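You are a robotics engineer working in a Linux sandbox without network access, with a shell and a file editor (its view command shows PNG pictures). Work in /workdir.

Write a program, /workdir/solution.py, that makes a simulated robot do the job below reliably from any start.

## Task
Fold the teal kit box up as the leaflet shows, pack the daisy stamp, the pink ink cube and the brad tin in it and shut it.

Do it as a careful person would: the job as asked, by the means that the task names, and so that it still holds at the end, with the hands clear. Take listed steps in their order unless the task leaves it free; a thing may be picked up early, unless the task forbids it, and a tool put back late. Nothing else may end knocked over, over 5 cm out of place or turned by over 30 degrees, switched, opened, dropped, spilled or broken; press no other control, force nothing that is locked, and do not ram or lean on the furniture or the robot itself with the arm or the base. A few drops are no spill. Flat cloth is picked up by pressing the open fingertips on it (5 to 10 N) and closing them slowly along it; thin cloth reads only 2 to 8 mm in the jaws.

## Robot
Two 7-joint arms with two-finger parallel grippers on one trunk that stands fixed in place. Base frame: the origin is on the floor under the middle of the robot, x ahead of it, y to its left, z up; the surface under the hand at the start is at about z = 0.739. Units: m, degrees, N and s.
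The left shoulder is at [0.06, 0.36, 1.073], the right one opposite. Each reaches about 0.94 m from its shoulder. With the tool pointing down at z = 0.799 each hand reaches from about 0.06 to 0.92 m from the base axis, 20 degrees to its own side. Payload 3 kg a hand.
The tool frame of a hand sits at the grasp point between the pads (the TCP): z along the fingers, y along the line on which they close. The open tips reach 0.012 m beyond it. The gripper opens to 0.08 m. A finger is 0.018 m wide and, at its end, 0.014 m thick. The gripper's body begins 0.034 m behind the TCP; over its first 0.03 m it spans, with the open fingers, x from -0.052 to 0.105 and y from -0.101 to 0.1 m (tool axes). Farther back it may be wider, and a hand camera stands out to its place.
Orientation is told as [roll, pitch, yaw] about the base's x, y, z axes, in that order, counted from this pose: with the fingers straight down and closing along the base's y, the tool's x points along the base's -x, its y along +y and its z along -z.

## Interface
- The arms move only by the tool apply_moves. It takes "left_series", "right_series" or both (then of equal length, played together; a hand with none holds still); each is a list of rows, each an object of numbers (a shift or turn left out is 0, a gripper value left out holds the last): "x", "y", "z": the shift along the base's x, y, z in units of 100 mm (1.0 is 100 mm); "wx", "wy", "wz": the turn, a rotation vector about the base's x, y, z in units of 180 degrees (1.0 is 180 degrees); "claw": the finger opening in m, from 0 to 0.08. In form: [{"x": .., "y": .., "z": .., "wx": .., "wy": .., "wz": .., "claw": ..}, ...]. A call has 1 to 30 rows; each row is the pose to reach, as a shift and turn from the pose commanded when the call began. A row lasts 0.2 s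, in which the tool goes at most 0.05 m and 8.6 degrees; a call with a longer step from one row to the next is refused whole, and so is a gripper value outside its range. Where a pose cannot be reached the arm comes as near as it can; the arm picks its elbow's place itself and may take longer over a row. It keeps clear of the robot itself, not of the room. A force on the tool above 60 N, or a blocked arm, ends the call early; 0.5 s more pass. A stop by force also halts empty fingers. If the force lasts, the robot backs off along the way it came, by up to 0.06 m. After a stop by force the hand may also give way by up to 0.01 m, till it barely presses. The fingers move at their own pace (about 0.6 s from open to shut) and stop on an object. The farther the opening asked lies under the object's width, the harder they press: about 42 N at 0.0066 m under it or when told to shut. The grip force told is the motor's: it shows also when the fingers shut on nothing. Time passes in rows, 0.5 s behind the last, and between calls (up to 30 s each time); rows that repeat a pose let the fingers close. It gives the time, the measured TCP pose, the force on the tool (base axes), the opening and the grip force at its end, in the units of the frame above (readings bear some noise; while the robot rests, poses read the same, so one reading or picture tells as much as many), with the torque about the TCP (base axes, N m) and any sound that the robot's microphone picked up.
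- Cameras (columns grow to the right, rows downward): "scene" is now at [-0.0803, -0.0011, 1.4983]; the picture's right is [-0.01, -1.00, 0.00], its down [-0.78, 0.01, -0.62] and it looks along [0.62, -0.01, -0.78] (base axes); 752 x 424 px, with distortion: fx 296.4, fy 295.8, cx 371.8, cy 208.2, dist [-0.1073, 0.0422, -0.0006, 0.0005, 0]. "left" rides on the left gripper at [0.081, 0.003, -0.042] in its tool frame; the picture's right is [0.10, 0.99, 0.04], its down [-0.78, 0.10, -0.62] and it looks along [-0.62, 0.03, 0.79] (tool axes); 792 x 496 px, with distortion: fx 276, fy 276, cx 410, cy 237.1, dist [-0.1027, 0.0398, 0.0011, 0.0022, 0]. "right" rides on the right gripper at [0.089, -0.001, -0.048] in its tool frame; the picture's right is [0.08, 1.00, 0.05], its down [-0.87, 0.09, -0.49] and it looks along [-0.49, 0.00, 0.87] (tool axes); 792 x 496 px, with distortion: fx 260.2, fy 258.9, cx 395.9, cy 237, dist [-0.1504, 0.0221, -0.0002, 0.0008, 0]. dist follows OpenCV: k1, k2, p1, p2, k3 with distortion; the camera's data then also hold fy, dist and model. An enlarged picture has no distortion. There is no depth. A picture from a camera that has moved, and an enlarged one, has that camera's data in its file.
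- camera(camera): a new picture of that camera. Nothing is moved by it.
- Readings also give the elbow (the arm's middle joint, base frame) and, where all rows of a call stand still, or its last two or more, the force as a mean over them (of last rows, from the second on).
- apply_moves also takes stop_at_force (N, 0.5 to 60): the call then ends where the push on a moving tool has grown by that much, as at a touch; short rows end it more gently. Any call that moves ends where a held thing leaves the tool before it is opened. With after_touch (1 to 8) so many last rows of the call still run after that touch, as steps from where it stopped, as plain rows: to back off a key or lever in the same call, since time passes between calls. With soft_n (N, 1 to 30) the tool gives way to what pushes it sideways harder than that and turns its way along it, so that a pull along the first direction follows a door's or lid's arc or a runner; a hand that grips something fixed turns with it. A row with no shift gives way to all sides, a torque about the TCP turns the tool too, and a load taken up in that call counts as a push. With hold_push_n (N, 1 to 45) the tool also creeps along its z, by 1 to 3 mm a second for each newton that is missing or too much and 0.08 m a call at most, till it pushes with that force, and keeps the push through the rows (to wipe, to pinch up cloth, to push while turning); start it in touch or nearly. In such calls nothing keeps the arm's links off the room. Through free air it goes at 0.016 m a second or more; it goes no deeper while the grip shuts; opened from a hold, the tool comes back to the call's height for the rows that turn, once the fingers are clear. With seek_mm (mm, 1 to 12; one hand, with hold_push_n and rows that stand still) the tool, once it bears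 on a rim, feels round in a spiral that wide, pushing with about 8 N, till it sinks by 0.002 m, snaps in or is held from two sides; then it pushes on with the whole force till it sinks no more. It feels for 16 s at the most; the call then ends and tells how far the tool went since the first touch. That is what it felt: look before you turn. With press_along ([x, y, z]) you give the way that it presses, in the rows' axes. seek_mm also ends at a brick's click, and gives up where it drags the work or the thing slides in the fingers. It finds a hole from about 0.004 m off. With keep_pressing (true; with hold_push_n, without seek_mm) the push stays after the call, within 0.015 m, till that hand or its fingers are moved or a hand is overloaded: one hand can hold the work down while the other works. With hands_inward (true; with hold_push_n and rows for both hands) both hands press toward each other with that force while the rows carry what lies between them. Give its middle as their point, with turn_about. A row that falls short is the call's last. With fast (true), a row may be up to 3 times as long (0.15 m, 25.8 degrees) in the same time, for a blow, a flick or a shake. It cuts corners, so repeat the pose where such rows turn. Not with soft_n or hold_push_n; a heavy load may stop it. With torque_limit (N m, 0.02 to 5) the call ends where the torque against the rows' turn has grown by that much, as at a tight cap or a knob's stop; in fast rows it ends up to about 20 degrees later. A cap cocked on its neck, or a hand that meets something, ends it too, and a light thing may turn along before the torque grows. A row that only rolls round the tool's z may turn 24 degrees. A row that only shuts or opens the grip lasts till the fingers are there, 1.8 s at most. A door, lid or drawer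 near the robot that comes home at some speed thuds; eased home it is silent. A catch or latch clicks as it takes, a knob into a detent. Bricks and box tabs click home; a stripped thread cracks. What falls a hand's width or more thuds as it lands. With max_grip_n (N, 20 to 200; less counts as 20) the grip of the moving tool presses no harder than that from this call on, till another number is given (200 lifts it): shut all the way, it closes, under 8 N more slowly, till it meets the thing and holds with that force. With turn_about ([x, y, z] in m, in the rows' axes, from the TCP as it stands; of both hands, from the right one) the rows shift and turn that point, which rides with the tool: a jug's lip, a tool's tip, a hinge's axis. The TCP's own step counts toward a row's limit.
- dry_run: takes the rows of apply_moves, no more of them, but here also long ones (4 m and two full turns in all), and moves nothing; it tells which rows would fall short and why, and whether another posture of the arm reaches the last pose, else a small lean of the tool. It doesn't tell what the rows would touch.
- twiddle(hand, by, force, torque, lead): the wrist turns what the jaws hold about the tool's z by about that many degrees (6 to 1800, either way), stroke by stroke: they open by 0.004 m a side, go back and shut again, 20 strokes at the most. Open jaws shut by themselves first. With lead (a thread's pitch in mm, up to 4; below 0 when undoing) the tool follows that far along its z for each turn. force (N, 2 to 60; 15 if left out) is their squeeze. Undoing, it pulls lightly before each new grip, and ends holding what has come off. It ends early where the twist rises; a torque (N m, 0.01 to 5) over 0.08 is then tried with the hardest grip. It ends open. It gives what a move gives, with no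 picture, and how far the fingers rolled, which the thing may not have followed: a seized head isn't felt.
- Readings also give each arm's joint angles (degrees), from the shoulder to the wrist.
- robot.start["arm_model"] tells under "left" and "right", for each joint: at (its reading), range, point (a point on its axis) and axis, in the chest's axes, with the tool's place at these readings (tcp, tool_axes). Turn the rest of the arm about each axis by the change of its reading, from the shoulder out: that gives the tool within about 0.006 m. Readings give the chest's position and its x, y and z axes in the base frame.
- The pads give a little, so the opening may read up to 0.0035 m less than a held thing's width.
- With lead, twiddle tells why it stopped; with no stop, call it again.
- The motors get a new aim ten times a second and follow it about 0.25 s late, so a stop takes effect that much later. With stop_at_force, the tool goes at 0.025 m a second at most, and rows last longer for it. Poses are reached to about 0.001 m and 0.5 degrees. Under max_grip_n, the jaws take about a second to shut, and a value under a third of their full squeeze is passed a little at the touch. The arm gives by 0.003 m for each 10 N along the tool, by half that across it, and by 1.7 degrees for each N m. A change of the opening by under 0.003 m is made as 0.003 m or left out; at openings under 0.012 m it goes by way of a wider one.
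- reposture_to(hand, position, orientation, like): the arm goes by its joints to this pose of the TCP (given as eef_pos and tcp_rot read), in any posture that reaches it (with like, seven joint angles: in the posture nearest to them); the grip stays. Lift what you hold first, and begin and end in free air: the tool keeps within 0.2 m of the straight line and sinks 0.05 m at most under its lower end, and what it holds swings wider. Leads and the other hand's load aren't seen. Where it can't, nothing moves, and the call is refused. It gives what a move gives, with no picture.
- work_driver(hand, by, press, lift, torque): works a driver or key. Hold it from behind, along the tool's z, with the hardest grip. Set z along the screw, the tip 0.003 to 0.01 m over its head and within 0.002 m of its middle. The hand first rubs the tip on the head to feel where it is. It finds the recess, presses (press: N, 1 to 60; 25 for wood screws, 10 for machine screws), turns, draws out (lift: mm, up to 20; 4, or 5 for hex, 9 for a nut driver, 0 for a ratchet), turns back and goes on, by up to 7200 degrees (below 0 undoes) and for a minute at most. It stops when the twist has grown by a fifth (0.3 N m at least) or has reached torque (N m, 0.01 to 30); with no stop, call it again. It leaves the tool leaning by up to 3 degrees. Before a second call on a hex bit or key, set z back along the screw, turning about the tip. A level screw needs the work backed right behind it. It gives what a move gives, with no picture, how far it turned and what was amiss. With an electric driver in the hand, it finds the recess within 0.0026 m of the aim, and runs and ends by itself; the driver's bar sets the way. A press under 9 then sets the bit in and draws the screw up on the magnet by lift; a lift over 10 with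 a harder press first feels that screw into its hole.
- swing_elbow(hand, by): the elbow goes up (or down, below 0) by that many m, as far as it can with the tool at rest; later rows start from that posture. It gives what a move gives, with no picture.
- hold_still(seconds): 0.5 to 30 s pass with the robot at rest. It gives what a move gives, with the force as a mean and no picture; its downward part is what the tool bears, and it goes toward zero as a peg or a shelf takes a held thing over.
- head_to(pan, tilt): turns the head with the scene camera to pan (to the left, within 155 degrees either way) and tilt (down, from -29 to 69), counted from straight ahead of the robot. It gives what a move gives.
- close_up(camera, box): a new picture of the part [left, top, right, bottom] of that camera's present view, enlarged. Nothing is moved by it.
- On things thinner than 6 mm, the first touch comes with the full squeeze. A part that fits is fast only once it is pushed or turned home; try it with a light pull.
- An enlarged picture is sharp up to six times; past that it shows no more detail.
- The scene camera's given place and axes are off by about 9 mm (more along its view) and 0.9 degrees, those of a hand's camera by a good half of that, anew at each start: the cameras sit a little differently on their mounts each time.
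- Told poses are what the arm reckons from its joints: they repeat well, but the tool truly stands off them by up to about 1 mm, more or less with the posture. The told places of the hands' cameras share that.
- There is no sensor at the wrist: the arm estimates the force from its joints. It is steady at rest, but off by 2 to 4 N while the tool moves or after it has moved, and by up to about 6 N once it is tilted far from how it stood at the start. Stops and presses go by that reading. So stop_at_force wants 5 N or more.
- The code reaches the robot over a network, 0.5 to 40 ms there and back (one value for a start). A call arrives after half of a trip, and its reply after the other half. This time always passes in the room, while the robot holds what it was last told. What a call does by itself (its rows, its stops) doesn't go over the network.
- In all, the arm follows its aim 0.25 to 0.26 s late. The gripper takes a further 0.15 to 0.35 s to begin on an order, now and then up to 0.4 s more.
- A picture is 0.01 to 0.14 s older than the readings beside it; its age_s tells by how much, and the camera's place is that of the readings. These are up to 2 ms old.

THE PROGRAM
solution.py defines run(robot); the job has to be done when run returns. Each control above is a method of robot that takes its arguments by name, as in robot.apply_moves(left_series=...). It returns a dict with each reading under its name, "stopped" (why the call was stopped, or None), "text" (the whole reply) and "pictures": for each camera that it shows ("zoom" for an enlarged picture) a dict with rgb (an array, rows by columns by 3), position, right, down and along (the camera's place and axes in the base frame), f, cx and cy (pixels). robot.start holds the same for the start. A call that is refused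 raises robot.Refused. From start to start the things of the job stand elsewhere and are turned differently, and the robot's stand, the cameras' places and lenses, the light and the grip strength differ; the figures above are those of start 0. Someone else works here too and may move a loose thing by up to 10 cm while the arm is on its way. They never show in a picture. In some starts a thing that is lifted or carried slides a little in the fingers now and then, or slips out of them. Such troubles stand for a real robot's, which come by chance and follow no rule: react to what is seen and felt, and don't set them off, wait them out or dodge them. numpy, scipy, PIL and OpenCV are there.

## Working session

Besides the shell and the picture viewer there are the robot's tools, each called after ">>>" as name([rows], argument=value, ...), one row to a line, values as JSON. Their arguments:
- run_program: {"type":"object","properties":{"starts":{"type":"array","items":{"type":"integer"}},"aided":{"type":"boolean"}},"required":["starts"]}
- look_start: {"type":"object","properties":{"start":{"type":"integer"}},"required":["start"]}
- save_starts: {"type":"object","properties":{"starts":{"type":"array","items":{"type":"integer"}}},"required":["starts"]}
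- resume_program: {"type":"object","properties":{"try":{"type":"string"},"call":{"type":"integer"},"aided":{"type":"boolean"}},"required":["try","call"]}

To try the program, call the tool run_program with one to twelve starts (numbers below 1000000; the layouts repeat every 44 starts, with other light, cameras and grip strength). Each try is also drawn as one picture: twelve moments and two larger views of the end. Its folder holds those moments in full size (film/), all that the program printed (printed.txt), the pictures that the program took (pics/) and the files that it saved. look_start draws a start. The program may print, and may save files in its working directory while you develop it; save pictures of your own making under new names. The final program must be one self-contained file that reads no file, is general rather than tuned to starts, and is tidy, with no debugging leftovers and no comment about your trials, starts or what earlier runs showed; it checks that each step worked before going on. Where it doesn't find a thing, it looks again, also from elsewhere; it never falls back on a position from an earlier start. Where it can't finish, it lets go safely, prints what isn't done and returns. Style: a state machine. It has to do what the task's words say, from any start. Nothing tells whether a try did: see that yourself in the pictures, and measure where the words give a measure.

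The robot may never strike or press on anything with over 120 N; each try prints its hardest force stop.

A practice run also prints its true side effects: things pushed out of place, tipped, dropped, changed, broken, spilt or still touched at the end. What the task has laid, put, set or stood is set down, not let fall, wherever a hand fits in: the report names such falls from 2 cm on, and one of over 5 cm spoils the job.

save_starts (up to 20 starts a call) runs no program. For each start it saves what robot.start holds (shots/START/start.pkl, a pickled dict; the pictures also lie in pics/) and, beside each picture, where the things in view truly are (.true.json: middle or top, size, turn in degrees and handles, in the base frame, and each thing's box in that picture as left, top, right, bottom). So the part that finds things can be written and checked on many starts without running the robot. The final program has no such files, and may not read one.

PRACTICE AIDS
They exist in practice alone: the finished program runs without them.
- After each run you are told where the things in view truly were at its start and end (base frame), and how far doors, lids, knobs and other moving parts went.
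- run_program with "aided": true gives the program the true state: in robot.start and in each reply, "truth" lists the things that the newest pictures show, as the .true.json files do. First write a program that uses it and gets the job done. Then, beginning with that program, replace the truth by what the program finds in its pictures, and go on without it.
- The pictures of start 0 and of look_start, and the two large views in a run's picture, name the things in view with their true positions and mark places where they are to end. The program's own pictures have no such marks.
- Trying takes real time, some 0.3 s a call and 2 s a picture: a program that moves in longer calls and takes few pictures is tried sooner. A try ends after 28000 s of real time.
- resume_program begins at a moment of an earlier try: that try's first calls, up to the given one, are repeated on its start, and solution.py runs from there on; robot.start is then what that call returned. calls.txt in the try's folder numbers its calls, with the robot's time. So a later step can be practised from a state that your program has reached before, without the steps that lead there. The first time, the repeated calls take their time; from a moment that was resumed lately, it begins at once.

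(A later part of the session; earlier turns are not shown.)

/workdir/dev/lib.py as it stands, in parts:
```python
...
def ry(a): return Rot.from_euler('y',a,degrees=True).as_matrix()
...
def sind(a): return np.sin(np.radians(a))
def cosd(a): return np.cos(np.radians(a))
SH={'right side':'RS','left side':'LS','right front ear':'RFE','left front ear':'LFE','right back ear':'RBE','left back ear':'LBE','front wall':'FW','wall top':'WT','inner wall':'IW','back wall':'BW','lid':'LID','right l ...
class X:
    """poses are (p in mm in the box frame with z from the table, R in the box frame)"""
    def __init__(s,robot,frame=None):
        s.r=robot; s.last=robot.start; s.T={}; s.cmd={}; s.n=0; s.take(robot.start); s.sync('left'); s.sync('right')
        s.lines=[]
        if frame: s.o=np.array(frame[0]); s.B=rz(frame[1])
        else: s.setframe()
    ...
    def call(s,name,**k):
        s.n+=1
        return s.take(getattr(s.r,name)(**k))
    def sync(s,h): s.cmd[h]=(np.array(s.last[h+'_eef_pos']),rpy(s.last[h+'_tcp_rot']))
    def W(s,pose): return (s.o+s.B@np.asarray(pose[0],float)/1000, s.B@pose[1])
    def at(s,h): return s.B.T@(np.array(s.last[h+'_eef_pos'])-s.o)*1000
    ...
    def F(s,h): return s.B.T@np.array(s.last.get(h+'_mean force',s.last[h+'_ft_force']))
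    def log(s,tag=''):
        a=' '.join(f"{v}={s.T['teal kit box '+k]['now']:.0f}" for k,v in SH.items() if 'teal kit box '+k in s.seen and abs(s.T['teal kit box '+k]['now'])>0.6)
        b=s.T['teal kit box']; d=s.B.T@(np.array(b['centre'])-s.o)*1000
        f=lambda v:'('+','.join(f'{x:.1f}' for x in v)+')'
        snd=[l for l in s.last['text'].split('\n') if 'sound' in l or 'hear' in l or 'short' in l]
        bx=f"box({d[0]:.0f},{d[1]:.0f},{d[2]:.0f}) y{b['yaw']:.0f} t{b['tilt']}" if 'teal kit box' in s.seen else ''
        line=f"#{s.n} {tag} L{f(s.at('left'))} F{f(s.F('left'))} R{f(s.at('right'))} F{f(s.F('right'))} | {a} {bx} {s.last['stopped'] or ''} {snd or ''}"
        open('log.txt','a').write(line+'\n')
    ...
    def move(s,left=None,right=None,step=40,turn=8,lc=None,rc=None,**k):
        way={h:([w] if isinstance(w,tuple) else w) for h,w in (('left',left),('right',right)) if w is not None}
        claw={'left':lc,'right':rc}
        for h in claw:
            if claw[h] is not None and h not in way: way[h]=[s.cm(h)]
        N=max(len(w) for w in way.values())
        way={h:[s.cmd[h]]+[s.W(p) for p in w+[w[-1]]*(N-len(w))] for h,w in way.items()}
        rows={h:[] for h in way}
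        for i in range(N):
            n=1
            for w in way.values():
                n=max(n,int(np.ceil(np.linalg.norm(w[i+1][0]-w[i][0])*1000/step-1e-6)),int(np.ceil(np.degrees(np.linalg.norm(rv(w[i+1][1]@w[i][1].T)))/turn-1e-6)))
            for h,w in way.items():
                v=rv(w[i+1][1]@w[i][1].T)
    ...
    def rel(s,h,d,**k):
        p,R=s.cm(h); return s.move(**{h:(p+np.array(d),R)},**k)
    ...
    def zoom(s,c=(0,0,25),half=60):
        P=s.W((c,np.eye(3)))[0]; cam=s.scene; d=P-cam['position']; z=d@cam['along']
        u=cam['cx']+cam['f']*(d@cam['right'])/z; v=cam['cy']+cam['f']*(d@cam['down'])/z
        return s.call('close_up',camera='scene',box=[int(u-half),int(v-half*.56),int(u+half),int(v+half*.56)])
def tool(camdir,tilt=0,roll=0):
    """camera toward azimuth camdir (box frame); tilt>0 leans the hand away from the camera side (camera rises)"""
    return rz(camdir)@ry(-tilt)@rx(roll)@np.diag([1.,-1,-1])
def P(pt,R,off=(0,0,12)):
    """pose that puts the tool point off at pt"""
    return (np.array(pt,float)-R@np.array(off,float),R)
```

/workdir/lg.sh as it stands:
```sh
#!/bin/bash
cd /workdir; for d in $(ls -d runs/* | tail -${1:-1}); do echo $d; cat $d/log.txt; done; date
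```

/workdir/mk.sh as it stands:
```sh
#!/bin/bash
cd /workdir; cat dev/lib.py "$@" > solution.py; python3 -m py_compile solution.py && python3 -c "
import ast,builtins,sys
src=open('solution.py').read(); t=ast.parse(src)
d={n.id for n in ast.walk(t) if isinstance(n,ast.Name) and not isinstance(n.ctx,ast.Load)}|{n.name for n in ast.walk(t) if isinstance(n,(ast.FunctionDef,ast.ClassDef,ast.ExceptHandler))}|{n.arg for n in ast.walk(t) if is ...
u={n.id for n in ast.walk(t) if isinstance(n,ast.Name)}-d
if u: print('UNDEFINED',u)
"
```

```bash
cd /workdir; ./lg.sh
```

```text
runs/009_start17
#3 down L(-156.0,-0.1,12.8) F(0.2,-2.5,1.4) R(155.9,-0.3,12.6) F(1.1,1.9,-0.6) |  box(0,0,1) y-88 t0  
#4 in138 L(-152.0,-0.1,12.6) F(0.1,-1.9,1.7) R(151.4,0.5,12.7) F(2.1,-0.6,-1.2) |  box(0,0,1) y-88 t0  
#5 in136 L(-149.8,0.4,12.7) F(-0.5,-2.3,1.7) R(150.1,-0.0,12.7) F(1.0,0.1,-0.9) |  box(0,0,1) y-88 t0  
#6 in134 L(-148.4,-0.1,12.9) F(-1.8,-1.5,1.8) R(148.2,0.4,12.6) F(2.6,-0.9,-0.1) |  box(0,0,1) y-87 t0  
#7 in133 L(-148.4,0.2,12.9) F(-3.7,-1.6,1.5) R(148.1,0.3,12.6) F(3.8,-0.7,-0.5) |  box(0,0,1) y-88 t0  
#8 arc3 L(-148.6,-0.0,14.8) F(-3.7,-1.0,-1.3) R(148.4,0.1,14.9) F(2.0,0.9,0.4) |  box(0,0,3) y-88 t0  
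#9 arc6 L(-149.2,0.0,16.8) F(-4.5,-0.9,-1.0) R(148.7,0.9,17.5) F(4.1,0.3,0.3) | BW=-1 box(0,0,6) y-87 t0  
#10 arc10 L(-149.5,0.0,19.1) F(-5.2,-2.7,-0.9) R(148.7,0.2,19.4) F(5.9,-1.2,-1.7) | BW=-1 box(0,0,9) y-88 t0  
#11 arc15 L(-149.4,0.6,22.7) F(-4.6,0.2,-1.6) R(149.5,1.0,22.4) F(7.6,0.4,0.0) | BW=-1 box(0,1,13) y-88 t1  
#12 arc20 L(-150.0,0.1,25.6) F(-6.4,-0.7,-0.7) R(149.0,0.7,25.8) F(6.8,0.2,-0.8) | BW=-1 box(0,0,17) y-87 t1  
#13 arc30 L(-149.1,1.4,31.4) F(-11.4,-0.5,0.5) R(149.5,1.1,30.8) F(14.0,0.8,-0.5) | BW=-1 box(1,1,24) y-88 t1  
#14 arc40 L(-138.9,0.0,35.1) F(2.5,-0.2,-1.0) R(139.6,0.3,35.0) F(1.8,0.0,-0.3) | RS=1 LS=1 RFE=1 LFE=1 RBE=1 box(14,2,1) y-87 t0  
#15 arc50 L(-133.3,0.4,37.9) F(3.0,-3.1,-0.4) R(134.1,-0.3,37.3) F(0.7,-0.4,-1.9) | RS=1 LS=1 RFE=1 LFE=1 RBE=1 box(14,2,1) y-87 t0  
#16 arc60 L(-127.5,-0.1,41.3) F(1.3,-4.4,0.1) R(127.1,0.1,41.8) F(1.0,0.7,0.2) | RS=1 LS=1 RFE=1 LFE=1 RBE=1 box(14,2,1) y-87 t0  
#18 arc50 L(-132.8,-0.4,37.0) F(3.0,-2.8,-1.3) R(132.9,0.2,37.3) F(2.0,-1.1,0.6) | RS=1 LS=1 RFE=1 LFE=1 RBE=1 box(14,2,1) y-87 t0  
#19 arc45 L(-135.4,0.3,35.9) F(0.9,-3.0,-1.3) R(135.1,0.4,35.4) F(0.1,1.4,0.1) | RS=1 LS=1 RFE=1 LFE=1 RBE=1 box(14,2,1) y-87 t0  
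#20 arc40 L(-137.3,-0.1,33.4) F(1.9,-2.0,-1.1) R(137.3,0.8,34.0) F(0.2,1.1,1.1) | RS=1 LS=1 RFE=1 LFE=1 RBE=1 box(14,2,1) y-87 t0  
#21 arc35 L(-140.0,0.2,31.9) F(2.8,-2.4,1.2) R(138.7,1.0,31.9) F(0.4,-0.8,-1.2) | RS=1 LS=1 RFE=1 LFE=1 RBE=1 box(14,2,1) y-87 t0  
#22 arc50 L(-132.7,0.0,37.6) F(1.8,-1.4,1.9) R(133.6,0.4,37.4) F(-2.0,1.0,0.5) | RS=1 LS=1 RFE=1 LFE=1 RBE=1 box(14,2,1) y-87 t0  
#23 arc70 L(-120.5,-0.5,45.1) F(0.0,-2.2,-1.0) R(120.9,-0.0,45.1) F(0.8,0.5,-0.2) | RS=1 LS=1 RFE=1 LFE=1 RBE=1 box(14,2,1) y-87 t0  
#24 arc90 L(-105.8,-0.2,47.9) F(-0.0,-3.3,-1.9) R(106.1,-0.1,48.4) F(-2.2,1.9,-0.9) | RS=1 LS=1 RFE=1 LFE=1 RBE=1 box(14,2,1) y-87 t0  
#25 arc80 L(-113.8,-0.4,46.8) F(3.0,-2.5,0.5) R(113.6,0.2,47.3) F(-0.9,0.2,-1.7) | RS=1 LS=1 RFE=1 LFE=1 RBE=1 box(14,2,1) y-87 t0  
#26 arc70 L(-120.1,0.2,45.6) F(2.5,-2.4,1.2) R(120.5,0.4,45.1) F(0.2,-0.4,-0.8) | RS=1 LS=1 RFE=1 LFE=1 RBE=1 box(14,2,1) y-87 t0  
#27 arc60 L(-126.9,-0.6,41.8) F(2.2,-2.4,0.4) R(127.2,0.2,41.7) F(0.2,-0.5,-0.7) | RS=1 LS=1 RFE=1 LFE=1 RBE=1 box(14,2,1) y-87 t0  
#28 arc50 L(-133.4,-0.2,37.6) F(1.8,-2.4,1.5) R(132.9,0.1,36.9) F(1.1,-0.6,0.1) | RS=1 LS=1 RFE=1 LFE=1 RBE=1 box(14,2,1) y-87 t0  
#29 arc70 L(-120.4,-0.4,45.1) F(-0.2,-0.7,-1.0) R(120.7,0.4,44.9) F(0.8,-0.2,-0.6) | RS=1 LS=1 RFE=1 LFE=1 RBE=1 box(14,2,1) y-87 t0  
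#30 arc90 L(-106.4,-0.1,48.5) F(2.5,-2.5,0.3) R(105.7,0.2,47.7) F(0.6,1.9,-0.5) | RS=1 LS=1 RFE=1 LFE=1 RBE=1 box(14,2,1) y-87 t0  
#31 arc105 L(-95.4,-0.3,47.1) F(-0.8,-0.8,2.4) R(94.7,-0.1,46.8) F(-0.1,-0.5,-1.2) | RS=1 LS=1 RFE=1 LFE=1 RBE=1 box(14,2,1) y-87 t0  
#32 arc120 L(-84.7,-0.5,42.7) F(0.6,-0.3,2.1) R(85.0,0.1,43.2) F(-0.8,0.0,-0.2) | RS=1 LS=1 RFE=1 LFE=1 RBE=1 box(14,2,1) y-87 t0  
#33 arc105 L(-95.9,-0.4,46.8) F(3.4,-0.5,0.9) R(95.6,0.9,47.0) F(-2.1,-0.3,-1.4) | RS=1 LS=1 RFE=1 LFE=1 RBE=1 box(14,2,1) y-87 t0  
#34 arc90 L(-106.6,0.4,47.9) F(2.1,-1.3,-1.0) R(106.6,0.7,48.1) F(0.3,0.2,-1.3) | RS=1 LS=1 RFE=1 LFE=1 RBE=1 box(14,2,1) y-87 t0  
#35 arc80 L(-113.4,-0.2,46.7) F(2.0,-1.6,0.0) R(113.8,0.3,46.9) F(-1.0,0.0,0.8) | RS=1 LS=1 RFE=1 LFE=1 RBE=1 box(14,2,1) y-87 t0  
#36 arc70 L(-121.0,0.0,45.5) F(-0.1,-2.4,-0.6) R(120.9,-0.1,44.4) F(0.5,0.2,0.9) | RS=1 LS=1 RFE=1 LFE=1 RBE=1 box(14,2,1) y-87 t0  
#37 arc60 L(-127.2,0.3,41.7) F(0.7,-2.1,0.5) R(127.0,-0.3,41.3) F(-0.8,1.1,-0.1) | RS=1 LS=1 RFE=1 LFE=1 RBE=1 box(14,2,1) y-87 t0  
#38 wait2 L(-127.0,0.2,41.7) F(0.8,-2.1,0.5) R(127.0,-0.3,41.4) F(-0.7,1.1,-0.2) | RS=1 LS=1 RFE=1 LFE=1 RBE=1 box(14,2,1) y-87 t0  
#39 wait10 L(-127.0,0.2,41.7) F(0.8,-2.1,0.5) R(127.0,-0.3,41.4) F(-0.7,1.2,-0.1) | RS=1 LS=1 RFE=1 LFE=1 RBE=1 box(14,2,1) y-87 t0  
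#40 wait30 L(-127.0,0.2,41.7) F(0.7,-2.2,0.6) R(127.0,-0.2,41.4) F(-0.6,1.2,-0.1) | RS=1 LS=1 RFE=1 LFE=1 RBE=1 box(14,2,1) y-87 t0  
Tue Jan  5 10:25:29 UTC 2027
```

```bash
cd /workdir
python3 - <<'E'
s=open('/workdir/dev/lib.py').read()
s=s.replace("abs(s.T['teal kit box '+k]['now'])>0.6","abs(s.T['teal kit box '+k]['now'])>1.6")
s=s.replace("""line=f"#{s.n} {tag} L{f(s.at('left'))} F{f(s.F('left'))} R{f(s.at('right'))} F{f(s.F('right'))} | {a} {bx} {s.last['stopped'] or ''} {snd or ''}\"""",
"""g=lambda v:'('+','.join(f'{x:.0f}' for x in v)+')'
        hs=' '.join(f"{h[0].upper()}{f(s.at(h))} F{g(s.F(h))}" for h in s.moved)
        if bx==s.bx: bx=''
        else: s.bx=bx
        A=dict(w.split('=') for w in a.split()); A.update({v:'0' for k,v in SH.items() if 'teal kit box '+k in s.seen and v not in A})
        if not full: a=' '.join(f'{k}={v}' for k,v in A.items() if s.A.get(k,'0')!=v)
        s.A.update(A)
        line=f"#{s.n} {tag} {hs} | {a} {bx} {s.last['stopped'] or ''} {snd or ''}\"""")
s=s.replace("def log(s,tag=''):","def log(s,tag='',full=False):").replace("s.lines=[]","s.A={}; s.bx=''; s.moved=[]")
s=s.replace("        N=max(len(w)","        s.moved=list(way)\n        N=max(len(w)")
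open('/workdir/dev/lib.py','w').write(s)
E
cat > dev/e5.py <<'E'
def run(robot):
    x=X(robot); x.scene=robot.start['pictures']['scene']
    def pose(sg,d,z,tilt):
        R=ry(sg*tilt)@tool(-90)
        k=-1 if sg*(R@[0,1,0])[0]>0 else 1
        return P((sg*d,0,z),R,(0,k*14,12))
    def both(d,z,tilt,**k): x.move(right=pose(1,d,z,tilt),**k)
    RL=tool(180,-18)
    both(142,100,0,lc=60,rc=0,left=P((-10,0,100),RL))
    both(142,5,0,left=P((-10,0,8),RL)); both(142,0.7,0,step=3,left=P((-10,0,-2),RL)); x.log('down')
    for d in (136,134,133):
        both(d,0.7,0,step=5); x.log(f'in{d}')
    def arc(a,r): both(86.5+r*cosd(a)+1.5*sind(a),0.7+r*sind(a)-1.5*cosd(a)+1.5,min(a*.6,36),step=2.5,turn=3); x.log(f'arc{a}')
    for a in (3,6,10,15,20,30,40,50,60): arc(a,46.5-max(0,a-20)*.1)
    x.zoom()
    for a in (50,40,35,30,25): arc(a,42.5)
    for a in (50,70,90,80,70,60,50,40): arc(a,42.5)
    for a in (70,90,105,120,105,90,80,70,60): arc(a,42.5)
    for t in (2,10,30): x.call('hold_still',seconds=t); x.log(f'wait{t}')
    x.zoom()
E
./mk.sh dev/e5.py
```

```text
(no output)
```

>>> run_program(starts=[17], aided=true)

```text
start 17: the program ran to its end; ended at 89 s after 42 calls; force stops 0; side effects: kit box is still touched; picture: runs/010_start17/film.png
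truly, at the start (base frame, m): teal kit box middle [0.505, -0.032, 0.751], turned -88.0 degrees; daisy stamp middle [0.418, 0.217, 0.765], turned -20.0 degrees; teal kit box inside top [0.507, -0.032, 0.752], turned -88.0 degrees; pink ink cube middle [0.412, 0.287, 0.766], turned 36.0 degrees; brad tin middle [0.438, 0.399, 0.765], turned 20.0 degrees; teal kit box front wall middle [0.409, -0.036, 0.751], turned to -0.0 degrees (shut 90.0, open 0.0); teal kit box wall top middle [0.381, -0.038, 0.751], turned to -0.0 degrees (shut 90.0, open 0.0); teal kit box inner wall middle [0.354, -0.039, 0.751], turned to -0.0 degrees (shut 90.0, open 0.0); teal kit box right front ear middle [0.412, -0.147, 0.751], turned to -0.0 degrees (shut 90.0, open 0.0); teal kit box left front ear middle [0.403, 0.074, 0.751], turned to -0.0 degrees (shut 90.0, open 0.0); teal kit box right side middle [0.51, -0.144, 0.751], turned to 0.0 degrees (shut 90.0, open 0.0); teal kit box left side middle [0.5, 0.079, 0.751], turned to -0.0 degrees (shut 90.0, open 0.0); kit goods board middle [0.423, 0.299, 0.752], turned 165.0 degrees; teal kit box back wall middle [0.601, -0.028, 0.751], turned to -0.0 degrees (shut 90.0, open 0.0); teal kit box right back ear middle [0.605, -0.139, 0.751], turned to 0.0 degrees (shut 90.0, open 0.0); teal kit box left back ear middle [0.596, 0.082, 0.751], turned to 0.0 degrees (shut 90.0, open 0.0)
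truly, at the end (base frame, m): teal kit box middle [0.507, -0.033, 0.751], turned -88.0 degrees; daisy stamp middle [0.418, 0.217, 0.765], turned -20.0 degrees; teal kit box inside top [0.508, -0.033, 0.752], turned -88.0 degrees; pink ink cube middle [0.412, 0.287, 0.766], turned 36.0 degrees; brad tin middle [0.438, 0.399, 0.765], turned 20.0 degrees; teal kit box right side middle [0.511, -0.144, 0.751], turned to 0.0 degrees (shut 90.0, open 0.0); teal kit box left side middle [0.502, 0.078, 0.751], turned to 0.0 degrees (shut 90.0, open 0.0); teal kit box back wall middle [0.603, -0.029, 0.751], turned to 0.0 degrees (shut 90.0, open 0.0); teal kit box front wall middle [0.41, -0.037, 0.751], turned to -0.0 degrees (shut 90.0, open 0.0); teal kit box right front ear middle [0.414, -0.148, 0.751], turned to -0.0 degrees (shut 90.0, open 0.0); teal kit box right back ear middle [0.607, -0.14, 0.751], turned to 0.0 degrees (shut 90.0, open 0.0); teal kit box wall top middle [0.383, -0.038, 0.751], turned to -0.0 degrees (shut 90.0, open 0.0); teal kit box left back ear middle [0.598, 0.082, 0.751], turned to 0.0 degrees (shut 90.0, open 0.0); teal kit box left front ear middle [0.405, 0.074, 0.751], turned to -0.0 degrees (shut 90.0, open 0.0); teal kit box inner wall middle [0.355, -0.039, 0.751], turned to -0.0 degrees (shut 90.0, open 0.0); teal kit box lid middle [0.694, -0.025, 0.751], turned to -0.0 degrees (shut 90.0, open 0.0)
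truly, parts that move: teal kit box front wall turns from 90 (shut) to 0 (open) degrees: -0 at the start, -0 to -0 on the way, -0 at the end; teal kit box wall top turns from 90 (shut) to 0 (open) degrees: -0 at the start, -0 to -0 on the way, -0 at the end; teal kit box inner wall turns from 90 (shut) to 0 (open) degrees: -0 at the start, -0 to -0 on the way, -0 at the end; teal kit box right front ear turns from 90 (shut) to 0 (open) degrees: -0 at the start, -0 to -0 on the way, -0 at the end; teal kit box left front ear turns from 90 (shut) to 0 (open) degrees: -0 at the start, -0 to -0 on the way, -0 at the end; teal kit box right side turns from 90 (shut) to 0 (open) degrees: 0 at the start, 0 to 15.8 on the way, 0 at the end; teal kit box left side turns from 90 (shut) to 0 (open) degrees: -0 at the start, -0 to -0 on the way, 0 at the end; teal kit box back wall turns from 90 (shut) to 0 (open) degrees: -0 at the start, -0 to -0 on the way, 0 at the end
```

```bash
cd /workdir; ./lg.sh
```

```text
runs/010_start17
#3 down L(-13.2,0.8,17.1) F(-1,-5,19) R(156.0,-0.6,13.2) F(1,-0,-1) |  box(1,1,1) y-88 t0  
#4 in136 R(150.3,0.4,12.9) F(-0,-1,-0) |    
#5 in134 R(149.2,-0.0,12.7) F(3,0,-0) |    
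#6 in133 R(149.0,0.1,12.7) F(5,-1,-0) |    
#7 arc3 R(148.8,0.4,14.6) F(5,0,-0) | RS=2   
#8 arc6 R(148.9,0.4,17.3) F(5,1,-2) | RS=6 box(0,1,1) y-88 t0  
#9 arc10 R(149.2,0.3,19.5) F(5,3,-2) | RS=9   
#10 arc15 R(148.9,0.0,21.9) F(4,3,-2) | RS=13   
#11 arc20 R(148.7,0.6,25.5) F(3,1,-2) | RS=16   
#12 arc30 R(143.6,-0.5,30.9) F(-2,-0,-0) | RS=0   
#13 arc40 R(138.6,-0.1,35.3) F(-1,1,-2) |    
#14 arc50 R(133.8,-0.1,38.3) F(1,-0,-1) |    
#15 arc60 R(127.6,-0.2,40.2) F(1,-1,-1) |    
#17 arc50 R(133.6,0.3,36.7) F(1,1,-0) |    
#18 arc40 R(138.0,0.3,33.9) F(1,0,1) |    
#19 arc35 R(139.5,-0.2,32.0) F(1,2,-0) |    
#20 arc30 R(140.8,-0.1,29.6) F(-0,-2,0) |    
#21 arc25 R(142.6,0.1,27.4) F(-1,0,-0) |    
#22 arc50 R(133.3,-0.2,37.1) F(-0,1,-2) |    
#23 arc70 R(120.4,0.2,42.9) F(0,1,-0) |    
#24 arc90 R(105.9,0.4,46.3) F(0,1,-0) |  box(0,2,1) y-88 t0  
#25 arc80 R(113.6,0.1,45.2) F(1,-0,-2) |    
#26 arc70 R(120.9,-0.2,43.5) F(-1,-0,-0) |    
#27 arc60 R(127.9,-0.1,40.2) F(-1,0,-1) |    
#28 arc50 R(133.5,-0.4,37.2) F(-1,-2,-0) |    
#29 arc40 R(138.1,0.6,33.4) F(1,1,0) |    
#30 arc70 R(121.0,0.5,43.3) F(-0,1,-1) |    
#31 arc90 R(106.8,0.2,46.5) F(1,1,-0) |    
#32 arc105 R(95.4,-0.4,44.8) F(-1,0,0) |  box(1,2,1) y-88 t0  
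#33 arc120 R(84.7,-0.2,41.4) F(1,0,-2) |    
#34 arc105 R(95.5,-0.1,45.5) F(-0,1,0) |    
#35 arc90 R(106.7,-0.2,46.5) F(-0,2,-2) |    
#36 arc80 R(113.7,-0.3,45.4) F(-1,0,-1) |    
#37 arc70 R(121.4,-0.0,43.3) F(-1,0,0) |    
#38 arc60 R(127.7,-0.4,39.7) F(-0,-1,-1) |    
#39 wait2 R(127.6,-0.4,39.7) F(0,-1,-1) |    
#40 wait10 R(127.6,-0.4,39.7) F(0,-1,-1) |    
#41 wait30 R(127.6,-0.4,39.7) F(0,-1,-1) |    
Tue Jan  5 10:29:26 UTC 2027
```

```bash
cd /workdir; cat > dev/e5.py <<'E'
def run(robot):
    x=X(robot); x.scene=robot.start['pictures']['scene']
    def pose(sg,d,z,tilt):
        R=ry(sg*tilt)@tool(-90)
        k=-1 if sg*(R@[0,1,0])[0]>0 else 1
        return P((sg*d,0,z),R,(0,k*14,12))
    def both(d,z,tilt,**k): x.move(right=pose(1,d,z,tilt),**k)
    RL=tool(180,-18)
    both(142,100,0,lc=60,rc=0,left=P((-10,0,100),RL))
    both(142,5,0,left=P((-10,0,8),RL)); both(142,0.3,0,step=3,left=P((-10,0,-4),RL)); x.log('down')
    for d in (133,129):
        both(d,0.3,0,step=2); x.log(f'in{d}')
    def ap(a,r): return pose(1,86.5+r*cosd(a)+1.2*sind(a),r*sind(a)-1.2*cosd(a)+1.5,np.interp(a,[0,30,70,120],[0,5,28,38]))
    cur=[0]
    def rr(a): return np.interp(a,[0,40,60],[42.5,41,38])
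    def arc(a,r=None):
        x.move(right=[ap(b,r or rr(b)) for b in np.linspace(cur[0],a,int(abs(a-cur[0])/4)+2)[1:]]); cur[0]=a; x.log(f'arc{a}')
    for a in (20,40,60): arc(a)
    x.zoom()
    for a in (50,40,30,20): arc(a,38)
    for a in (50,70,90,80,70,60,50,40): arc(a,38)
    for a in (70,90,105,120,105,90,80,70,60): arc(a,38)
    for t in (2,10,30): x.call('hold_still',seconds=t); x.log(f'wait{t}')
    x.zoom()
E
./mk.sh dev/e5.py
```

```text
(no output)
```

>>> run_program(starts=[17], aided=true)

```text
start 17: the program ran to its end; ended at 85 s after 34 calls; force stops 0; side effects: kit box is still touched; kit box right side is still touched; picture: runs/011_start17/film.png
truly, at the start (base frame, m): teal kit box middle [0.505, -0.032, 0.751], turned -88.0 degrees; daisy stamp middle [0.418, 0.217, 0.765], turned -20.0 degrees; teal kit box inside top [0.507, -0.032, 0.752], turned -88.0 degrees; pink ink cube middle [0.412, 0.287, 0.766], turned 36.0 degrees; brad tin middle [0.438, 0.399, 0.765], turned 20.0 degrees; teal kit box front wall middle [0.409, -0.036, 0.751], turned to -0.0 degrees (shut 90.0, open 0.0); teal kit box wall top middle [0.381, -0.038, 0.751], turned to -0.0 degrees (shut 90.0, open 0.0); teal kit box inner wall middle [0.354, -0.039, 0.751], turned to -0.0 degrees (shut 90.0, open 0.0); teal kit box right front ear middle [0.412, -0.147, 0.751], turned to -0.0 degrees (shut 90.0, open 0.0); teal kit box left front ear middle [0.403, 0.074, 0.751], turned to -0.0 degrees (shut 90.0, open 0.0); teal kit box right side middle [0.51, -0.144, 0.751], turned to 0.0 degrees (shut 90.0, open 0.0); teal kit box left side middle [0.5, 0.079, 0.751], turned to -0.0 degrees (shut 90.0, open 0.0); kit goods board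 middle [0.423, 0.299, 0.752], turned 165.0 degrees; teal kit box back wall middle [0.601, -0.028, 0.751], turned to -0.0 degrees (shut 90.0, open 0.0); teal kit box right back ear middle [0.605, -0.139, 0.751], turned to 0.0 degrees (shut 90.0, open 0.0); teal kit box left back ear middle [0.596, 0.082, 0.751], turned to 0.0 degrees (shut 90.0, open 0.0)
truly, at the end (base frame, m): teal kit box middle [0.508, -0.032, 0.751], turned -88.0 degrees; daisy stamp middle [0.418, 0.217, 0.765], turned -20.0 degrees; teal kit box inside top [0.509, -0.032, 0.752], turned -88.0 degrees; pink ink cube middle [0.412, 0.287, 0.766], turned 36.0 degrees; brad tin middle [0.438, 0.399, 0.765], turned 20.0 degrees; teal kit box right side middle [0.512, -0.13, 0.773], turned to 61.1 degrees (shut 90.0, open 0.0); teal kit box right front ear middle [0.414, -0.134, 0.772], turned to 0.0 degrees (shut 90.0, open 0.0); teal kit box left side middle [0.503, 0.079, 0.751], turned to 0.0 degrees (shut 90.0, open 0.0); teal kit box back wall middle [0.604, -0.028, 0.751], turned to 0.0 degrees (shut 90.0, open 0.0); teal kit box front wall middle [0.412, -0.036, 0.751], turned to 0.0 degrees (shut 90.0, open 0.0); teal kit box right back ear middle [0.607, -0.126, 0.772], turned to 0.0 degrees (shut 90.0, open 0.0); teal kit box wall top middle [0.384, -0.037, 0.751], turned to -0.0 degrees (shut 90.0, open 0.0); teal kit box left back ear middle [0.599, 0.083, 0.751], turned to 0.0 degrees (shut 90.0, open 0.0); teal kit box left front ear middle [0.406, 0.075, 0.751], turned to -0.0 degrees (shut 90.0, open 0.0); teal kit box inner wall middle [0.356, -0.038, 0.751], turned to -0.0 degrees (shut 90.0, open 0.0); teal kit box lid middle [0.695, -0.024, 0.751], turned to -0.0 degrees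 (shut 90.0, open 0.0)
truly, parts that move: teal kit box front wall turns from 90 (shut) to 0 (open) degrees: -0 at the start, -0 to -0 on the way, 0 at the end; teal kit box wall top turns from 90 (shut) to 0 (open) degrees: -0 at the start, -0 to -0 on the way, -0 at the end; teal kit box inner wall turns from 90 (shut) to 0 (open) degrees: -0 at the start, -0 to -0 on the way, -0 at the end; teal kit box right front ear turns from 90 (shut) to 0 (open) degrees: -0 at the start, -0 to -0 on the way, 0 at the end; teal kit box left front ear turns from 90 (shut) to 0 (open) degrees: -0 at the start, -0 to -0 on the way, -0 at the end; teal kit box right side turns from 90 (shut) to 0 (open) degrees: 0 at the start, 0 to 118.4 on the way, 61.1 at the end; teal kit box left side turns from 90 (shut) to 0 (open) degrees: -0 at the start, -0 to -0 on the way, 0 at the end; teal kit box back wall turns from 90 (shut) to 0 (open) degrees: -0 at the start, -0 to -0 on the way, 0 at the end
```

```bash
cd /workdir; ./lg.sh
```

```text
runs/011_start17
#3 down L(-13.1,1.0,17.0) F(-1,-6,22) R(155.9,0.2,12.7) F(0,0,0) |  box(1,1,1) y-88 t0  
#4 in133 R(149.5,-0.0,12.8) F(7,-1,3) |    
#5 in129 R(147.1,0.6,12.8) F(12,-0,4) |  box(-1,2,1) y-88 t0  
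#6 arc20 R(144.9,0.7,25.2) F(12,-1,-2) | RS=16   
#7 arc40 R(139.3,0.9,37.5) F(12,-1,4) | RS=34 box(-2,2,1) y-88 t0  
#8 arc60 R(126.2,0.4,40.4) F(4,-1,1) | RS=56 box(-2,3,1) y-87 t0  
#10 arc50 R(130.0,0.6,38.2) F(3,1,-0) | RS=50   
#11 arc40 R(133.6,0.8,35.7) F(6,-2,2) | RS=44   
#12 arc30 R(136.9,0.9,32.1) F(7,-2,4) | RS=36   
#13 arc20 R(140.2,0.7,26.2) F(9,-1,6) | RS=28   
#14 arc50 R(130.6,0.7,37.7) F(5,2,-0) | RS=50   
#15 arc70 R(120.4,0.3,41.5) F(5,-1,1) | RS=65 box(-1,3,1) y-88 t0  
#16 arc90 R(107.1,0.6,43.6) F(5,2,2) | RS=86   
#17 arc80 R(113.2,0.4,42.1) F(2,1,1) | RS=76   
#18 arc70 R(118.3,0.5,40.6) F(1,2,-1) | RS=68   
#19 arc60 R(124.3,-0.0,39.5) F(-0,-0,-1) | RS=60   
#20 arc50 R(128.3,0.0,37.7) F(1,1,-2) | RS=54   
#21 arc40 R(132.4,0.7,34.8) F(1,-1,1) | RS=48   
#22 arc70 R(119.2,-0.4,40.7) F(1,-2,0) | RS=67   
#23 arc90 R(106.7,-0.1,42.8) F(4,1,-0) | RS=87   
#24 arc105 R(97.2,0.1,41.2) F(4,-2,1) | RS=102   
#25 arc120 R(87.1,0.5,37.2) F(4,-2,1) | RS=118   
#26 arc105 R(96.5,0.2,40.2) F(1,0,-0) | RS=104   
#27 arc90 R(106.1,-0.0,42.3) F(1,3,-1) | RS=89 box(0,3,1) y-88 t0  
#28 arc80 R(112.7,0.3,42.3) F(1,1,-2) | RS=78   
#29 arc70 R(118.6,0.4,40.6) F(1,1,1) | RS=68   
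#30 arc60 R(123.7,-0.2,39.1) F(1,1,-1) | RS=61   
#31 wait2 R(123.8,-0.2,39.4) F(1,1,-1) |    
#32 wait10 R(123.9,-0.2,39.4) F(2,1,-1) |    
#33 wait30 R(124.0,-0.2,39.5) F(2,1,-1) |    
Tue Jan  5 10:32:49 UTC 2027
```

```bash
cd /workdir
python3 - <<'E'
s=open('/workdir/dev/lib.py').read()
s=s.replace("""        if frame: s.o""","""        s.scene=robot.start.get('pictures',{}).get('scene')
        if STATE:
            s.o=np.array(STATE['o']); s.B=np.array(STATE['B']); s.n=STATE['n']
            if 'cmd' in STATE: s.cmd={h:(np.array(p),np.array(R)) for h,(p,R) in STATE['cmd'].items()}
        elif frame: s.o""")
s=s.replace("""        s.n+=1
""","""        s.dump(); s.n+=1
""")
s=s.replace("""    def sync(s,h)""","""    def dump(s): open('state.jsonl','a').write(json.dumps(dict(n=s.n,o=s.o.tolist(),B=s.B.tolist(),cmd={h:(p.tolist(),R.tolist()) for h,(p,R) in s.cmd.items()},q={h:s.last[h+'_joint angles'] for h in s.cmd}))+'\\n')
    def sync(s,h)""")
s=s.replace("""        b=s.T['teal kit box']; d=""","""        s.dump(); b=s.T.get('teal kit box',{'centre':s.o}); d=""")
s=s.replace("""        P=s.W((c,np.eye(3)))[0]; cam""","""        if s.scene is None: s.scene=s.call('camera',camera='scene')['pictures']['scene']
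        P=s.W((c,np.eye(3)))[0]; cam""")
open('/workdir/dev/lib.py','w').write(s)
m=open('/workdir/mk.sh').read()
m=m.replace('cat dev/lib.py "$@" > solution.py','''(python3 - <<F
import json,glob
st=None
if "$2":
    for l in open(glob.glob('runs/$2_*')[0]+'/state.jsonl'):
        d=json.loads(l)
        if d['n']==int("$3"): st=d
    assert st
print('STATE=',st)
F
cat dev/lib.py $1) > solution.py''')
open('/workdir/mk.sh','w').write(m)
import numpy as np,json
a=np.radians(-88)
open('/workdir/runs/011_start17/state.jsonl','w').write(json.dumps(dict(n=30,o=[.505,-.032,.7495],B=[[np.cos(a),-np.sin(a),0],[np.sin(a),np.cos(a),0],[0,0,1]]))+'\n')
E
cat > dev/e6.py <<'E'
def run(robot):
    x=X(robot)
    def pose(sg,d,z,tilt):
        R=ry(sg*tilt)@tool(-90)
        k=-1 if sg*(R@[0,1,0])[0]>0 else 1
        return P((sg*d,0,z),R,(0,k*14,12))
    def ap(a,r): return pose(1,86.5+r*cosd(a)+1.2*sind(a),r*sind(a)-1.2*cosd(a)+1.5,np.interp(a,[0,30,70,120,170],[0,5,28,38,44]))
    def release():
        x.move(right=pose(1,115,28,25),step=5); x.log('r')
        x.move(right=pose(1,130,22,20),step=3); x.log('r')
        x.move(right=pose(1,145,15,15),step=3); x.log('released',True)
    def fold(a):
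        x.move(right=[pose(1,130,8,20),pose(1,118,15,25),pose(1,105,30,28)]+[ap(b,40) for b in np.arange(80,a+1,5)],step=4); x.log(f'fold{a}',True)
    def unfold(a):
        x.move(right=[ap(b,40) for b in np.arange(a,70,-5)],step=4); x.log('unfold')
    release()
    x.call('hold_still',seconds=20); x.log('wait',True)
    fold(120); unfold(120); release()
    fold(120); x.call('hold_still',seconds=20); x.log('held20'); unfold(120); release()
    x.rel('left',(0,0,12)); x.rel('left',(-25,0,0)); x.rel('left',(0,0,-12),step=4)
    fold(150); x.zoom(); unfold(150); release()
    fold(175); x.zoom(); unfold(175); release()
    x.call('hold_still',seconds=20); x.log('wait',True)
E
./mk.sh dev/e6.py 011 30
```

```text
(no output)
```

>>> resume_program(try="011_start17", call=30, aided=true)

```text
start 17: the program ran to its end; ended at 168 s after 34 calls; force stops 2, the hardest at 118 N; side effects: kit box is still touched; picture: runs/012_start17/film.png
truly, at the start (base frame, m): teal kit box middle [0.505, -0.032, 0.751], turned -88.0 degrees; daisy stamp middle [0.418, 0.217, 0.765], turned -20.0 degrees; teal kit box inside top [0.507, -0.032, 0.752], turned -88.0 degrees; pink ink cube middle [0.412, 0.287, 0.766], turned 36.0 degrees; brad tin middle [0.438, 0.399, 0.765], turned 20.0 degrees; teal kit box front wall middle [0.409, -0.036, 0.751], turned to -0.0 degrees (shut 90.0, open 0.0); teal kit box wall top middle [0.381, -0.038, 0.751], turned to -0.0 degrees (shut 90.0, open 0.0); teal kit box inner wall middle [0.354, -0.039, 0.751], turned to -0.0 degrees (shut 90.0, open 0.0); teal kit box right front ear middle [0.412, -0.147, 0.751], turned to -0.0 degrees (shut 90.0, open 0.0); teal kit box left front ear middle [0.403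, 0.074, 0.751], turned to -0.0 degrees (shut 90.0, open 0.0); teal kit box right side middle [0.51, -0.144, 0.751], turned to 0.0 degrees (shut 90.0, open 0.0); teal kit box left side middle [0.5, 0.079, 0.751], turned to -0.0 degrees (shut 90.0, open 0.0); kit goods board middle [0.423, 0.299, 0.752], turned 165.0 degrees; teal kit box back wall middle [0.601, -0.028, 0.751], turned to -0.0 degrees (shut 90.0, open 0.0); teal kit box right back ear middle [0.605, -0.139, 0.751], turned to 0.0 degrees (shut 90.0, open 0.0); teal kit box left back ear middle [0.596, 0.082, 0.751], turned to 0.0 degrees (shut 90.0, open 0.0)
truly, at the end (base frame, m): teal kit box middle [0.511, -0.017, 0.751], turned -88.0 degrees; daisy stamp middle [0.418, 0.217, 0.765], turned -20.0 degrees; teal kit box inside top [0.512, -0.017, 0.752], turned -88.0 degrees; pink ink cube middle [0.412, 0.287, 0.766], turned 36.0 degrees; brad tin middle [0.438, 0.399, 0.765], turned 20.0 degrees; teal kit box right side middle [0.514, -0.108, 0.775], turned to 79.5 degrees (shut 90.0, open 0.0); teal kit box left side middle [0.506, 0.094, 0.751], turned to 0.0 degrees (shut 90.0, open 0.0); teal kit box front wall middle [0.414, -0.021, 0.751], turned to 0.0 degrees (shut 90.0, open 0.0); teal kit box back wall middle [0.607, -0.014, 0.751], turned to -0.0 degrees (shut 90.0, open 0.0); teal kit box right front ear middle [0.417, -0.113, 0.775], turned to -1.9 degrees (shut 90.0, open 0.0); teal kit box wall top middle [0.386, -0.022, 0.751], turned to -0.0 degrees (shut 90.0, open 0.0); teal kit box left front ear middle [0.409, 0.09, 0.751], turned to 0.0 degrees (shut 90.0, open 0.0); teal kit box left back ear middle [0.602, 0.097, 0.751], turned to 0.0 degrees (shut 90.0, open 0.0); teal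 kit box right back ear middle [0.61, -0.105, 0.775], turned to -1.9 degrees (shut 90.0, open 0.0); teal kit box inner wall middle [0.359, -0.024, 0.751], turned to -0.0 degrees (shut 90.0, open 0.0); teal kit box lid middle [0.698, -0.01, 0.751], turned to 0.0 degrees (shut 90.0, open 0.0)
truly, parts that move: teal kit box front wall turns from 90 (shut) to 0 (open) degrees: -0 at the start, -0 to -0 on the way, 0 at the end; teal kit box wall top turns from 90 (shut) to 0 (open) degrees: -0 at the start, -0 to -0 on the way, -0 at the end; teal kit box inner wall turns from 90 (shut) to 0 (open) degrees: -0 at the start, -0 to -0 on the way, -0 at the end; teal kit box right front ear turns from 90 (shut) to 0 (open) degrees: -0 at the start, -9.5 to -0 on the way, -1.9 at the end; teal kit box left front ear turns from 90 (shut) to 0 (open) degrees: -0 at the start, -0 to -0 on the way, 0 at the end; teal kit box right side turns from 90 (shut) to 0 (open) degrees: 0 at the start, 0 to 137.5 on the way, 79.5 at the end; teal kit box left side turns from 90 (shut) to 0 (open) degrees: -0 at the start, -0 to -0 on the way, 0 at the end; teal kit box back wall turns from 90 (shut) to 0 (open) degrees: -0 at the start, -0 to -0 on the way, -0 at the end
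```

```bash
cd /workdir; ./lg.sh
```

```text
runs/012_start17
#31 r R(132.2,0.2,33.8) F(0,1,-0) | RS=59 box(0,3,1) y-88 t0  
#32 r R(147.6,-0.1,28.5) F(-2,1,2) |    
#33 released R(162.1,1.0,23.2) F(0,1,-0) | RS=59   
#34 wait R(162.0,0.9,23.2) F(0,1,0) | RS=59   
#35 fold120 R(86.9,0.2,38.1) F(1,-0,2) | RS=119   
#36 unfold R(116.7,-0.1,43.7) F(-1,1,1) | RS=74   
#37 r R(132.9,0.1,33.1) F(-0,1,0) | RS=62   
#38 r R(148.1,0.4,28.3) F(1,-1,-2) |    
#39 released R(162.1,1.0,23.2) F(0,1,-0) | RS=62   
#40 fold120 R(87.6,0.4,38.6) F(2,-1,-1) | RS=118   
#41 held20 R(87.1,0.4,38.4) F(2,-0,-2) | RS=119   
#42 unfold R(116.7,0.7,43.4) F(0,-1,-0) | RS=74   
#43 r R(132.9,-0.2,33.3) F(-2,0,0) | RS=70   
#44 r R(147.5,0.2,29.2) F(-1,1,0) |    
#45 released R(162.2,0.3,23.4) F(1,1,-0) | RS=70   
#50 fold150 R(76.9,1.1,30.8) F(12,-2,23) | RS=136 RFE=-4 RBE=-4   
#53 unfold R(116.1,0.5,43.9) F(-1,-0,0) | RS=77 RFE=0 RBE=0   
#54 r R(133.3,0.5,33.1) F(1,-1,-0) |    
#55 r R(147.3,0.5,28.7) F(-2,2,0) |    
#56 released R(162.3,0.9,22.9) F(-0,0,1) | RS=77   
#58 fold175 R(77.0,3.8,29.7) F(5,-2,-3) | RS=138 RFE=-10 RBE=-10 box(-3,4,1) y-87 t0 stopped in row 7 (right hand): the force on the tool passed its limit at 118 N (the readings are from after the stop); the commanded pose is now the measured one 
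#60 unfold R(76.0,4.0,29.2) F(-1,0,2) | RS=132 RFE=-2 RBE=-2 box(-8,5,1) y-87 t0 stopped in row 2 (right hand): the force on the tool passed its limit at 60 N (the readings are from after the stop); the commanded pose is now the measured one 
#61 r R(132.3,0.3,32.9) F(-1,-2,-1) | RS=80 box(-15,6,1) y-88 t0  
#62 r R(146.4,0.3,28.2) F(0,-2,0) |    
#63 released R(160.5,0.3,23.2) F(-1,-1,-1) | RS=80 RFE=-2 RBE=-2 box(-15,7,1) y-88 t0  
#64 wait R(161.1,0.2,22.8) F(-1,-0,-1) | RS=80 RFE=-2 RBE=-2   
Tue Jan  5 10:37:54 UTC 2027
```

```bash
cd /workdir
cat > dev/e6.py <<'E'
def run(robot):
    x=X(robot)
    def pose(sg,d,z,tilt):
        R=ry(sg*tilt)@tool(-90)
        k=-1 if sg*(R@[0,1,0])[0]>0 else 1
        return P((sg*d,0,z),R,(0,k*14,12))
    def ap(a,r): return pose(1,86.5+r*cosd(a)+1.2*sind(a),r*sind(a)-1.2*cosd(a)+1.5,np.interp(a,[0,30,70,120,170],[0,5,28,38,44]))
    def fold(a,t):
        x.move(right=[ap(b,40) for b in np.linspace(65,a,12)],step=6)
        for k in range(int(t//30)): x.call('hold_still',seconds=30)
        if t%30: x.call('hold_still',seconds=t%30)
        x.log(f'fold{a} {t} {time.time()%10000:.0f}',True)
        x.move(right=[ap(b,40) for b in np.linspace(a,55,12)],step=6); x.log('rel')
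    for t in (0,10,20,30,60,120): fold(131,t)
    x.call('hold_still',seconds=30); x.log('wait',True)
    x.move(right=pose(1,140,60,10))
    x.rel('left',(0,0,70))
    RL=tool(180); RR=tool(0)
    x.move(left=P((-40,170,70),RL),right=P((125,-105,70),RR))
    x.move(left=P((-40,170,8),RL),right=P((125,-105,22),RR)); x.move(left=P((-40,170,-1),RL),step=3); x.log('hold')
    def ear(a): 
        return P((88-42*sind(a)+14*cosd(a),-66-42*cosd(a)-14*sind(a),22),RR)
    for a0,a1 in ((0,45),(45,90),(90,120),(120,135),(135,145),(145,155),(155,165)):
        r=x.move(right=[ear(b) for b in np.linspace(a0,a1,6)],stop_at_force=10); x.log(f'ear{a1}')
        if r['stopped']: break
    x.zoom()
    x.move(right=[ear(b) for b in np.linspace(a1,60,12)]); x.log('rel',True)
    x.rel('right',(0,0,60)); x.zoom()
E
./mk.sh dev/e6.py 011 30
```

```text
(no output)
```

>>> resume_program(try="011_start17", call=30, aided=true)

```text
start 17: the program ran to its end; ended at 366 s after 33 calls; force stops 0; side effects: kit box back is still touched; kit box lid is still touched; picture: runs/013_start17/film.png
truly, at the start (base frame, m): teal kit box middle [0.505, -0.032, 0.751], turned -88.0 degrees; daisy stamp middle [0.418, 0.217, 0.765], turned -20.0 degrees; teal kit box inside top [0.507, -0.032, 0.752], turned -88.0 degrees; pink ink cube middle [0.412, 0.287, 0.766], turned 36.0 degrees; brad tin middle [0.438, 0.399, 0.765], turned 20.0 degrees; teal kit box front wall middle [0.409, -0.036, 0.751], turned to -0.0 degrees (shut 90.0, open 0.0); teal kit box wall top middle [0.381, -0.038, 0.751], turned to -0.0 degrees (shut 90.0, open 0.0); teal kit box inner wall middle [0.354, -0.039, 0.751], turned to -0.0 degrees (shut 90.0, open 0.0); teal kit box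 right front ear middle [0.412, -0.147, 0.751], turned to -0.0 degrees (shut 90.0, open 0.0); teal kit box left front ear middle [0.403, 0.074, 0.751], turned to -0.0 degrees (shut 90.0, open 0.0); teal kit box right side middle [0.51, -0.144, 0.751], turned to 0.0 degrees (shut 90.0, open 0.0); teal kit box left side middle [0.5, 0.079, 0.751], turned to -0.0 degrees (shut 90.0, open 0.0); kit goods board middle [0.423, 0.299, 0.752], turned 165.0 degrees; teal kit box back wall middle [0.601, -0.028, 0.751], turned to -0.0 degrees (shut 90.0, open 0.0); teal kit box right back ear middle [0.605, -0.139, 0.751], turned to 0.0 degrees (shut 90.0, open 0.0); teal kit box left back ear middle [0.596, 0.082, 0.751], turned to 0.0 degrees (shut 90.0, open 0.0)
truly, at the end (base frame, m): teal kit box middle [0.518, -0.011, 0.751], turned -94.0 degrees; daisy stamp middle [0.418, 0.217, 0.765], turned -20.0 degrees; teal kit box inside top [0.52, -0.012, 0.752], turned -94.0 degrees; pink ink cube middle [0.412, 0.287, 0.766], turned 36.0 degrees; brad tin middle [0.438, 0.399, 0.765], turned 20.0 degrees; teal kit box lid middle [0.705, -0.023, 0.751], turned to 0.0 degrees (shut 90.0, open 0.0); teal kit box right front ear middle [0.416, -0.092, 0.776], turned to 9.1 degrees (shut 90.0, open 0.0); teal kit box back wall middle [0.615, -0.017, 0.751], turned to -0.0 degrees (shut 90.0, open 0.0); teal kit box left lid wing middle [0.715, 0.077, 0.751], turned to 0.1 degrees (shut 90.0, open 0.0); teal kit box left back ear middle [0.621, 0.093, 0.751], turned to 1.2 degrees (shut 90.0, open 0.0); teal kit box lid flap middle [0.792, -0.029, 0.751], turned to 0.1 degrees (shut 90.0, open 0.0); teal kit box right side middle [0.513, -0.103, 0.775], turned to 78.0 degrees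 (shut 90.0, open 0.0); teal kit box front wall middle [0.422, -0.005, 0.751], turned to 0.3 degrees (shut 90.0, open 0.0); teal kit box wall top middle [0.395, -0.004, 0.751], turned to 0.9 degrees (shut 90.0, open 0.0); teal kit box inner wall middle [0.367, -0.002, 0.752], turned to 0.5 degrees (shut 90.0, open 0.0); teal kit box right back ear middle [0.608, -0.109, 0.775], turned to 0.1 degrees (shut 90.0, open 0.0)
truly, parts that move: teal kit box front wall turns from 90 (shut) to 0 (open) degrees: -0 at the start, -0.6 to 0.3 on the way, 0.3 at the end; teal kit box wall top turns from 90 (shut) to 0 (open) degrees: -0 at the start, -0 to 1.2 on the way, 0.9 at the end; teal kit box inner wall turns from 90 (shut) to 0 (open) degrees: -0 at the start, -0 to 0.6 on the way, 0.5 at the end; teal kit box right front ear turns from 90 (shut) to 0 (open) degrees: -0 at the start, -0 to 23.1 on the way, 9.1 at the end; teal kit box left front ear turns from 90 (shut) to 0 (open) degrees: -0 at the start, -0 to -0 on the way, 0 at the end; teal kit box right side turns from 90 (shut) to 0 (open) degrees: 0 at the start, 0 to 130.9 on the way, 78 at the end; teal kit box left side turns from 90 (shut) to 0 (open) degrees: -0 at the start, -0 to -0 on the way, 0 at the end; teal kit box back wall turns from 90 (shut) to 0 (open) degrees: -0 at the start, -0 to 0.2 on the way, -0 at the end
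```

```bash
cd /workdir; ./lg.sh
```

```text
runs/013_start17
#31 fold131 0 5884 R(80.3,0.2,34.5) F(-1,1,4) | RS=129 box(0,3,1) y-88 t0  
#32 rel R(127.4,0.3,40.1) F(-0,2,-1) | RS=66   
#34 fold131 10 5902 R(80.3,0.3,34.0) F(1,0,2) | RS=130   
#35 rel R(127.7,0.1,40.5) F(0,0,0) | RS=77   
#37 fold131 20 5932 R(80.1,0.0,33.5) F(1,2,0) | RS=130   
#38 rel R(127.6,0.2,40.4) F(0,-0,-0) | RS=77   
#40 fold131 30 5969 R(80.1,0.2,33.5) F(3,1,1) | RS=131 box(0,2,1) y-88 t0  
#41 rel R(127.7,0.3,40.6) F(0,-0,1) | RS=78   
#44 fold131 60 6039 R(80.2,-0.0,33.4) F(2,3,2) | RS=131   
#45 rel R(128.2,-0.4,40.6) F(1,2,-1) | RS=78   
#50 fold131 120 6176 R(80.3,0.7,33.6) F(2,-0,1) | RS=130   
#51 rel R(127.8,-0.1,40.3) F(-1,0,0) | RS=78   
#52 wait R(127.9,0.3,40.3) F(-2,-1,1) | RS=78 box(1,2,1) y-88 t0  
#57 hold L(-38.8,169.8,14.8) F(-2,-6,23) |  box(1,3,1) y-88 t0  
#58 ear45 R(73.4,-107.1,34.1) F(0,-0,0) | RS=82 RFE=9 box(-18,15,1) y-93 t0 stopped in row 6 (right hand): the force on the tool changed by as much as was asked; the commanded pose now lies on the row's line, as far along as the tool got 
#61 rel R(59.3,-100.0,34.5) F(1,-3,-1) | RS=94 RFE=23   
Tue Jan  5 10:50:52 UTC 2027
```

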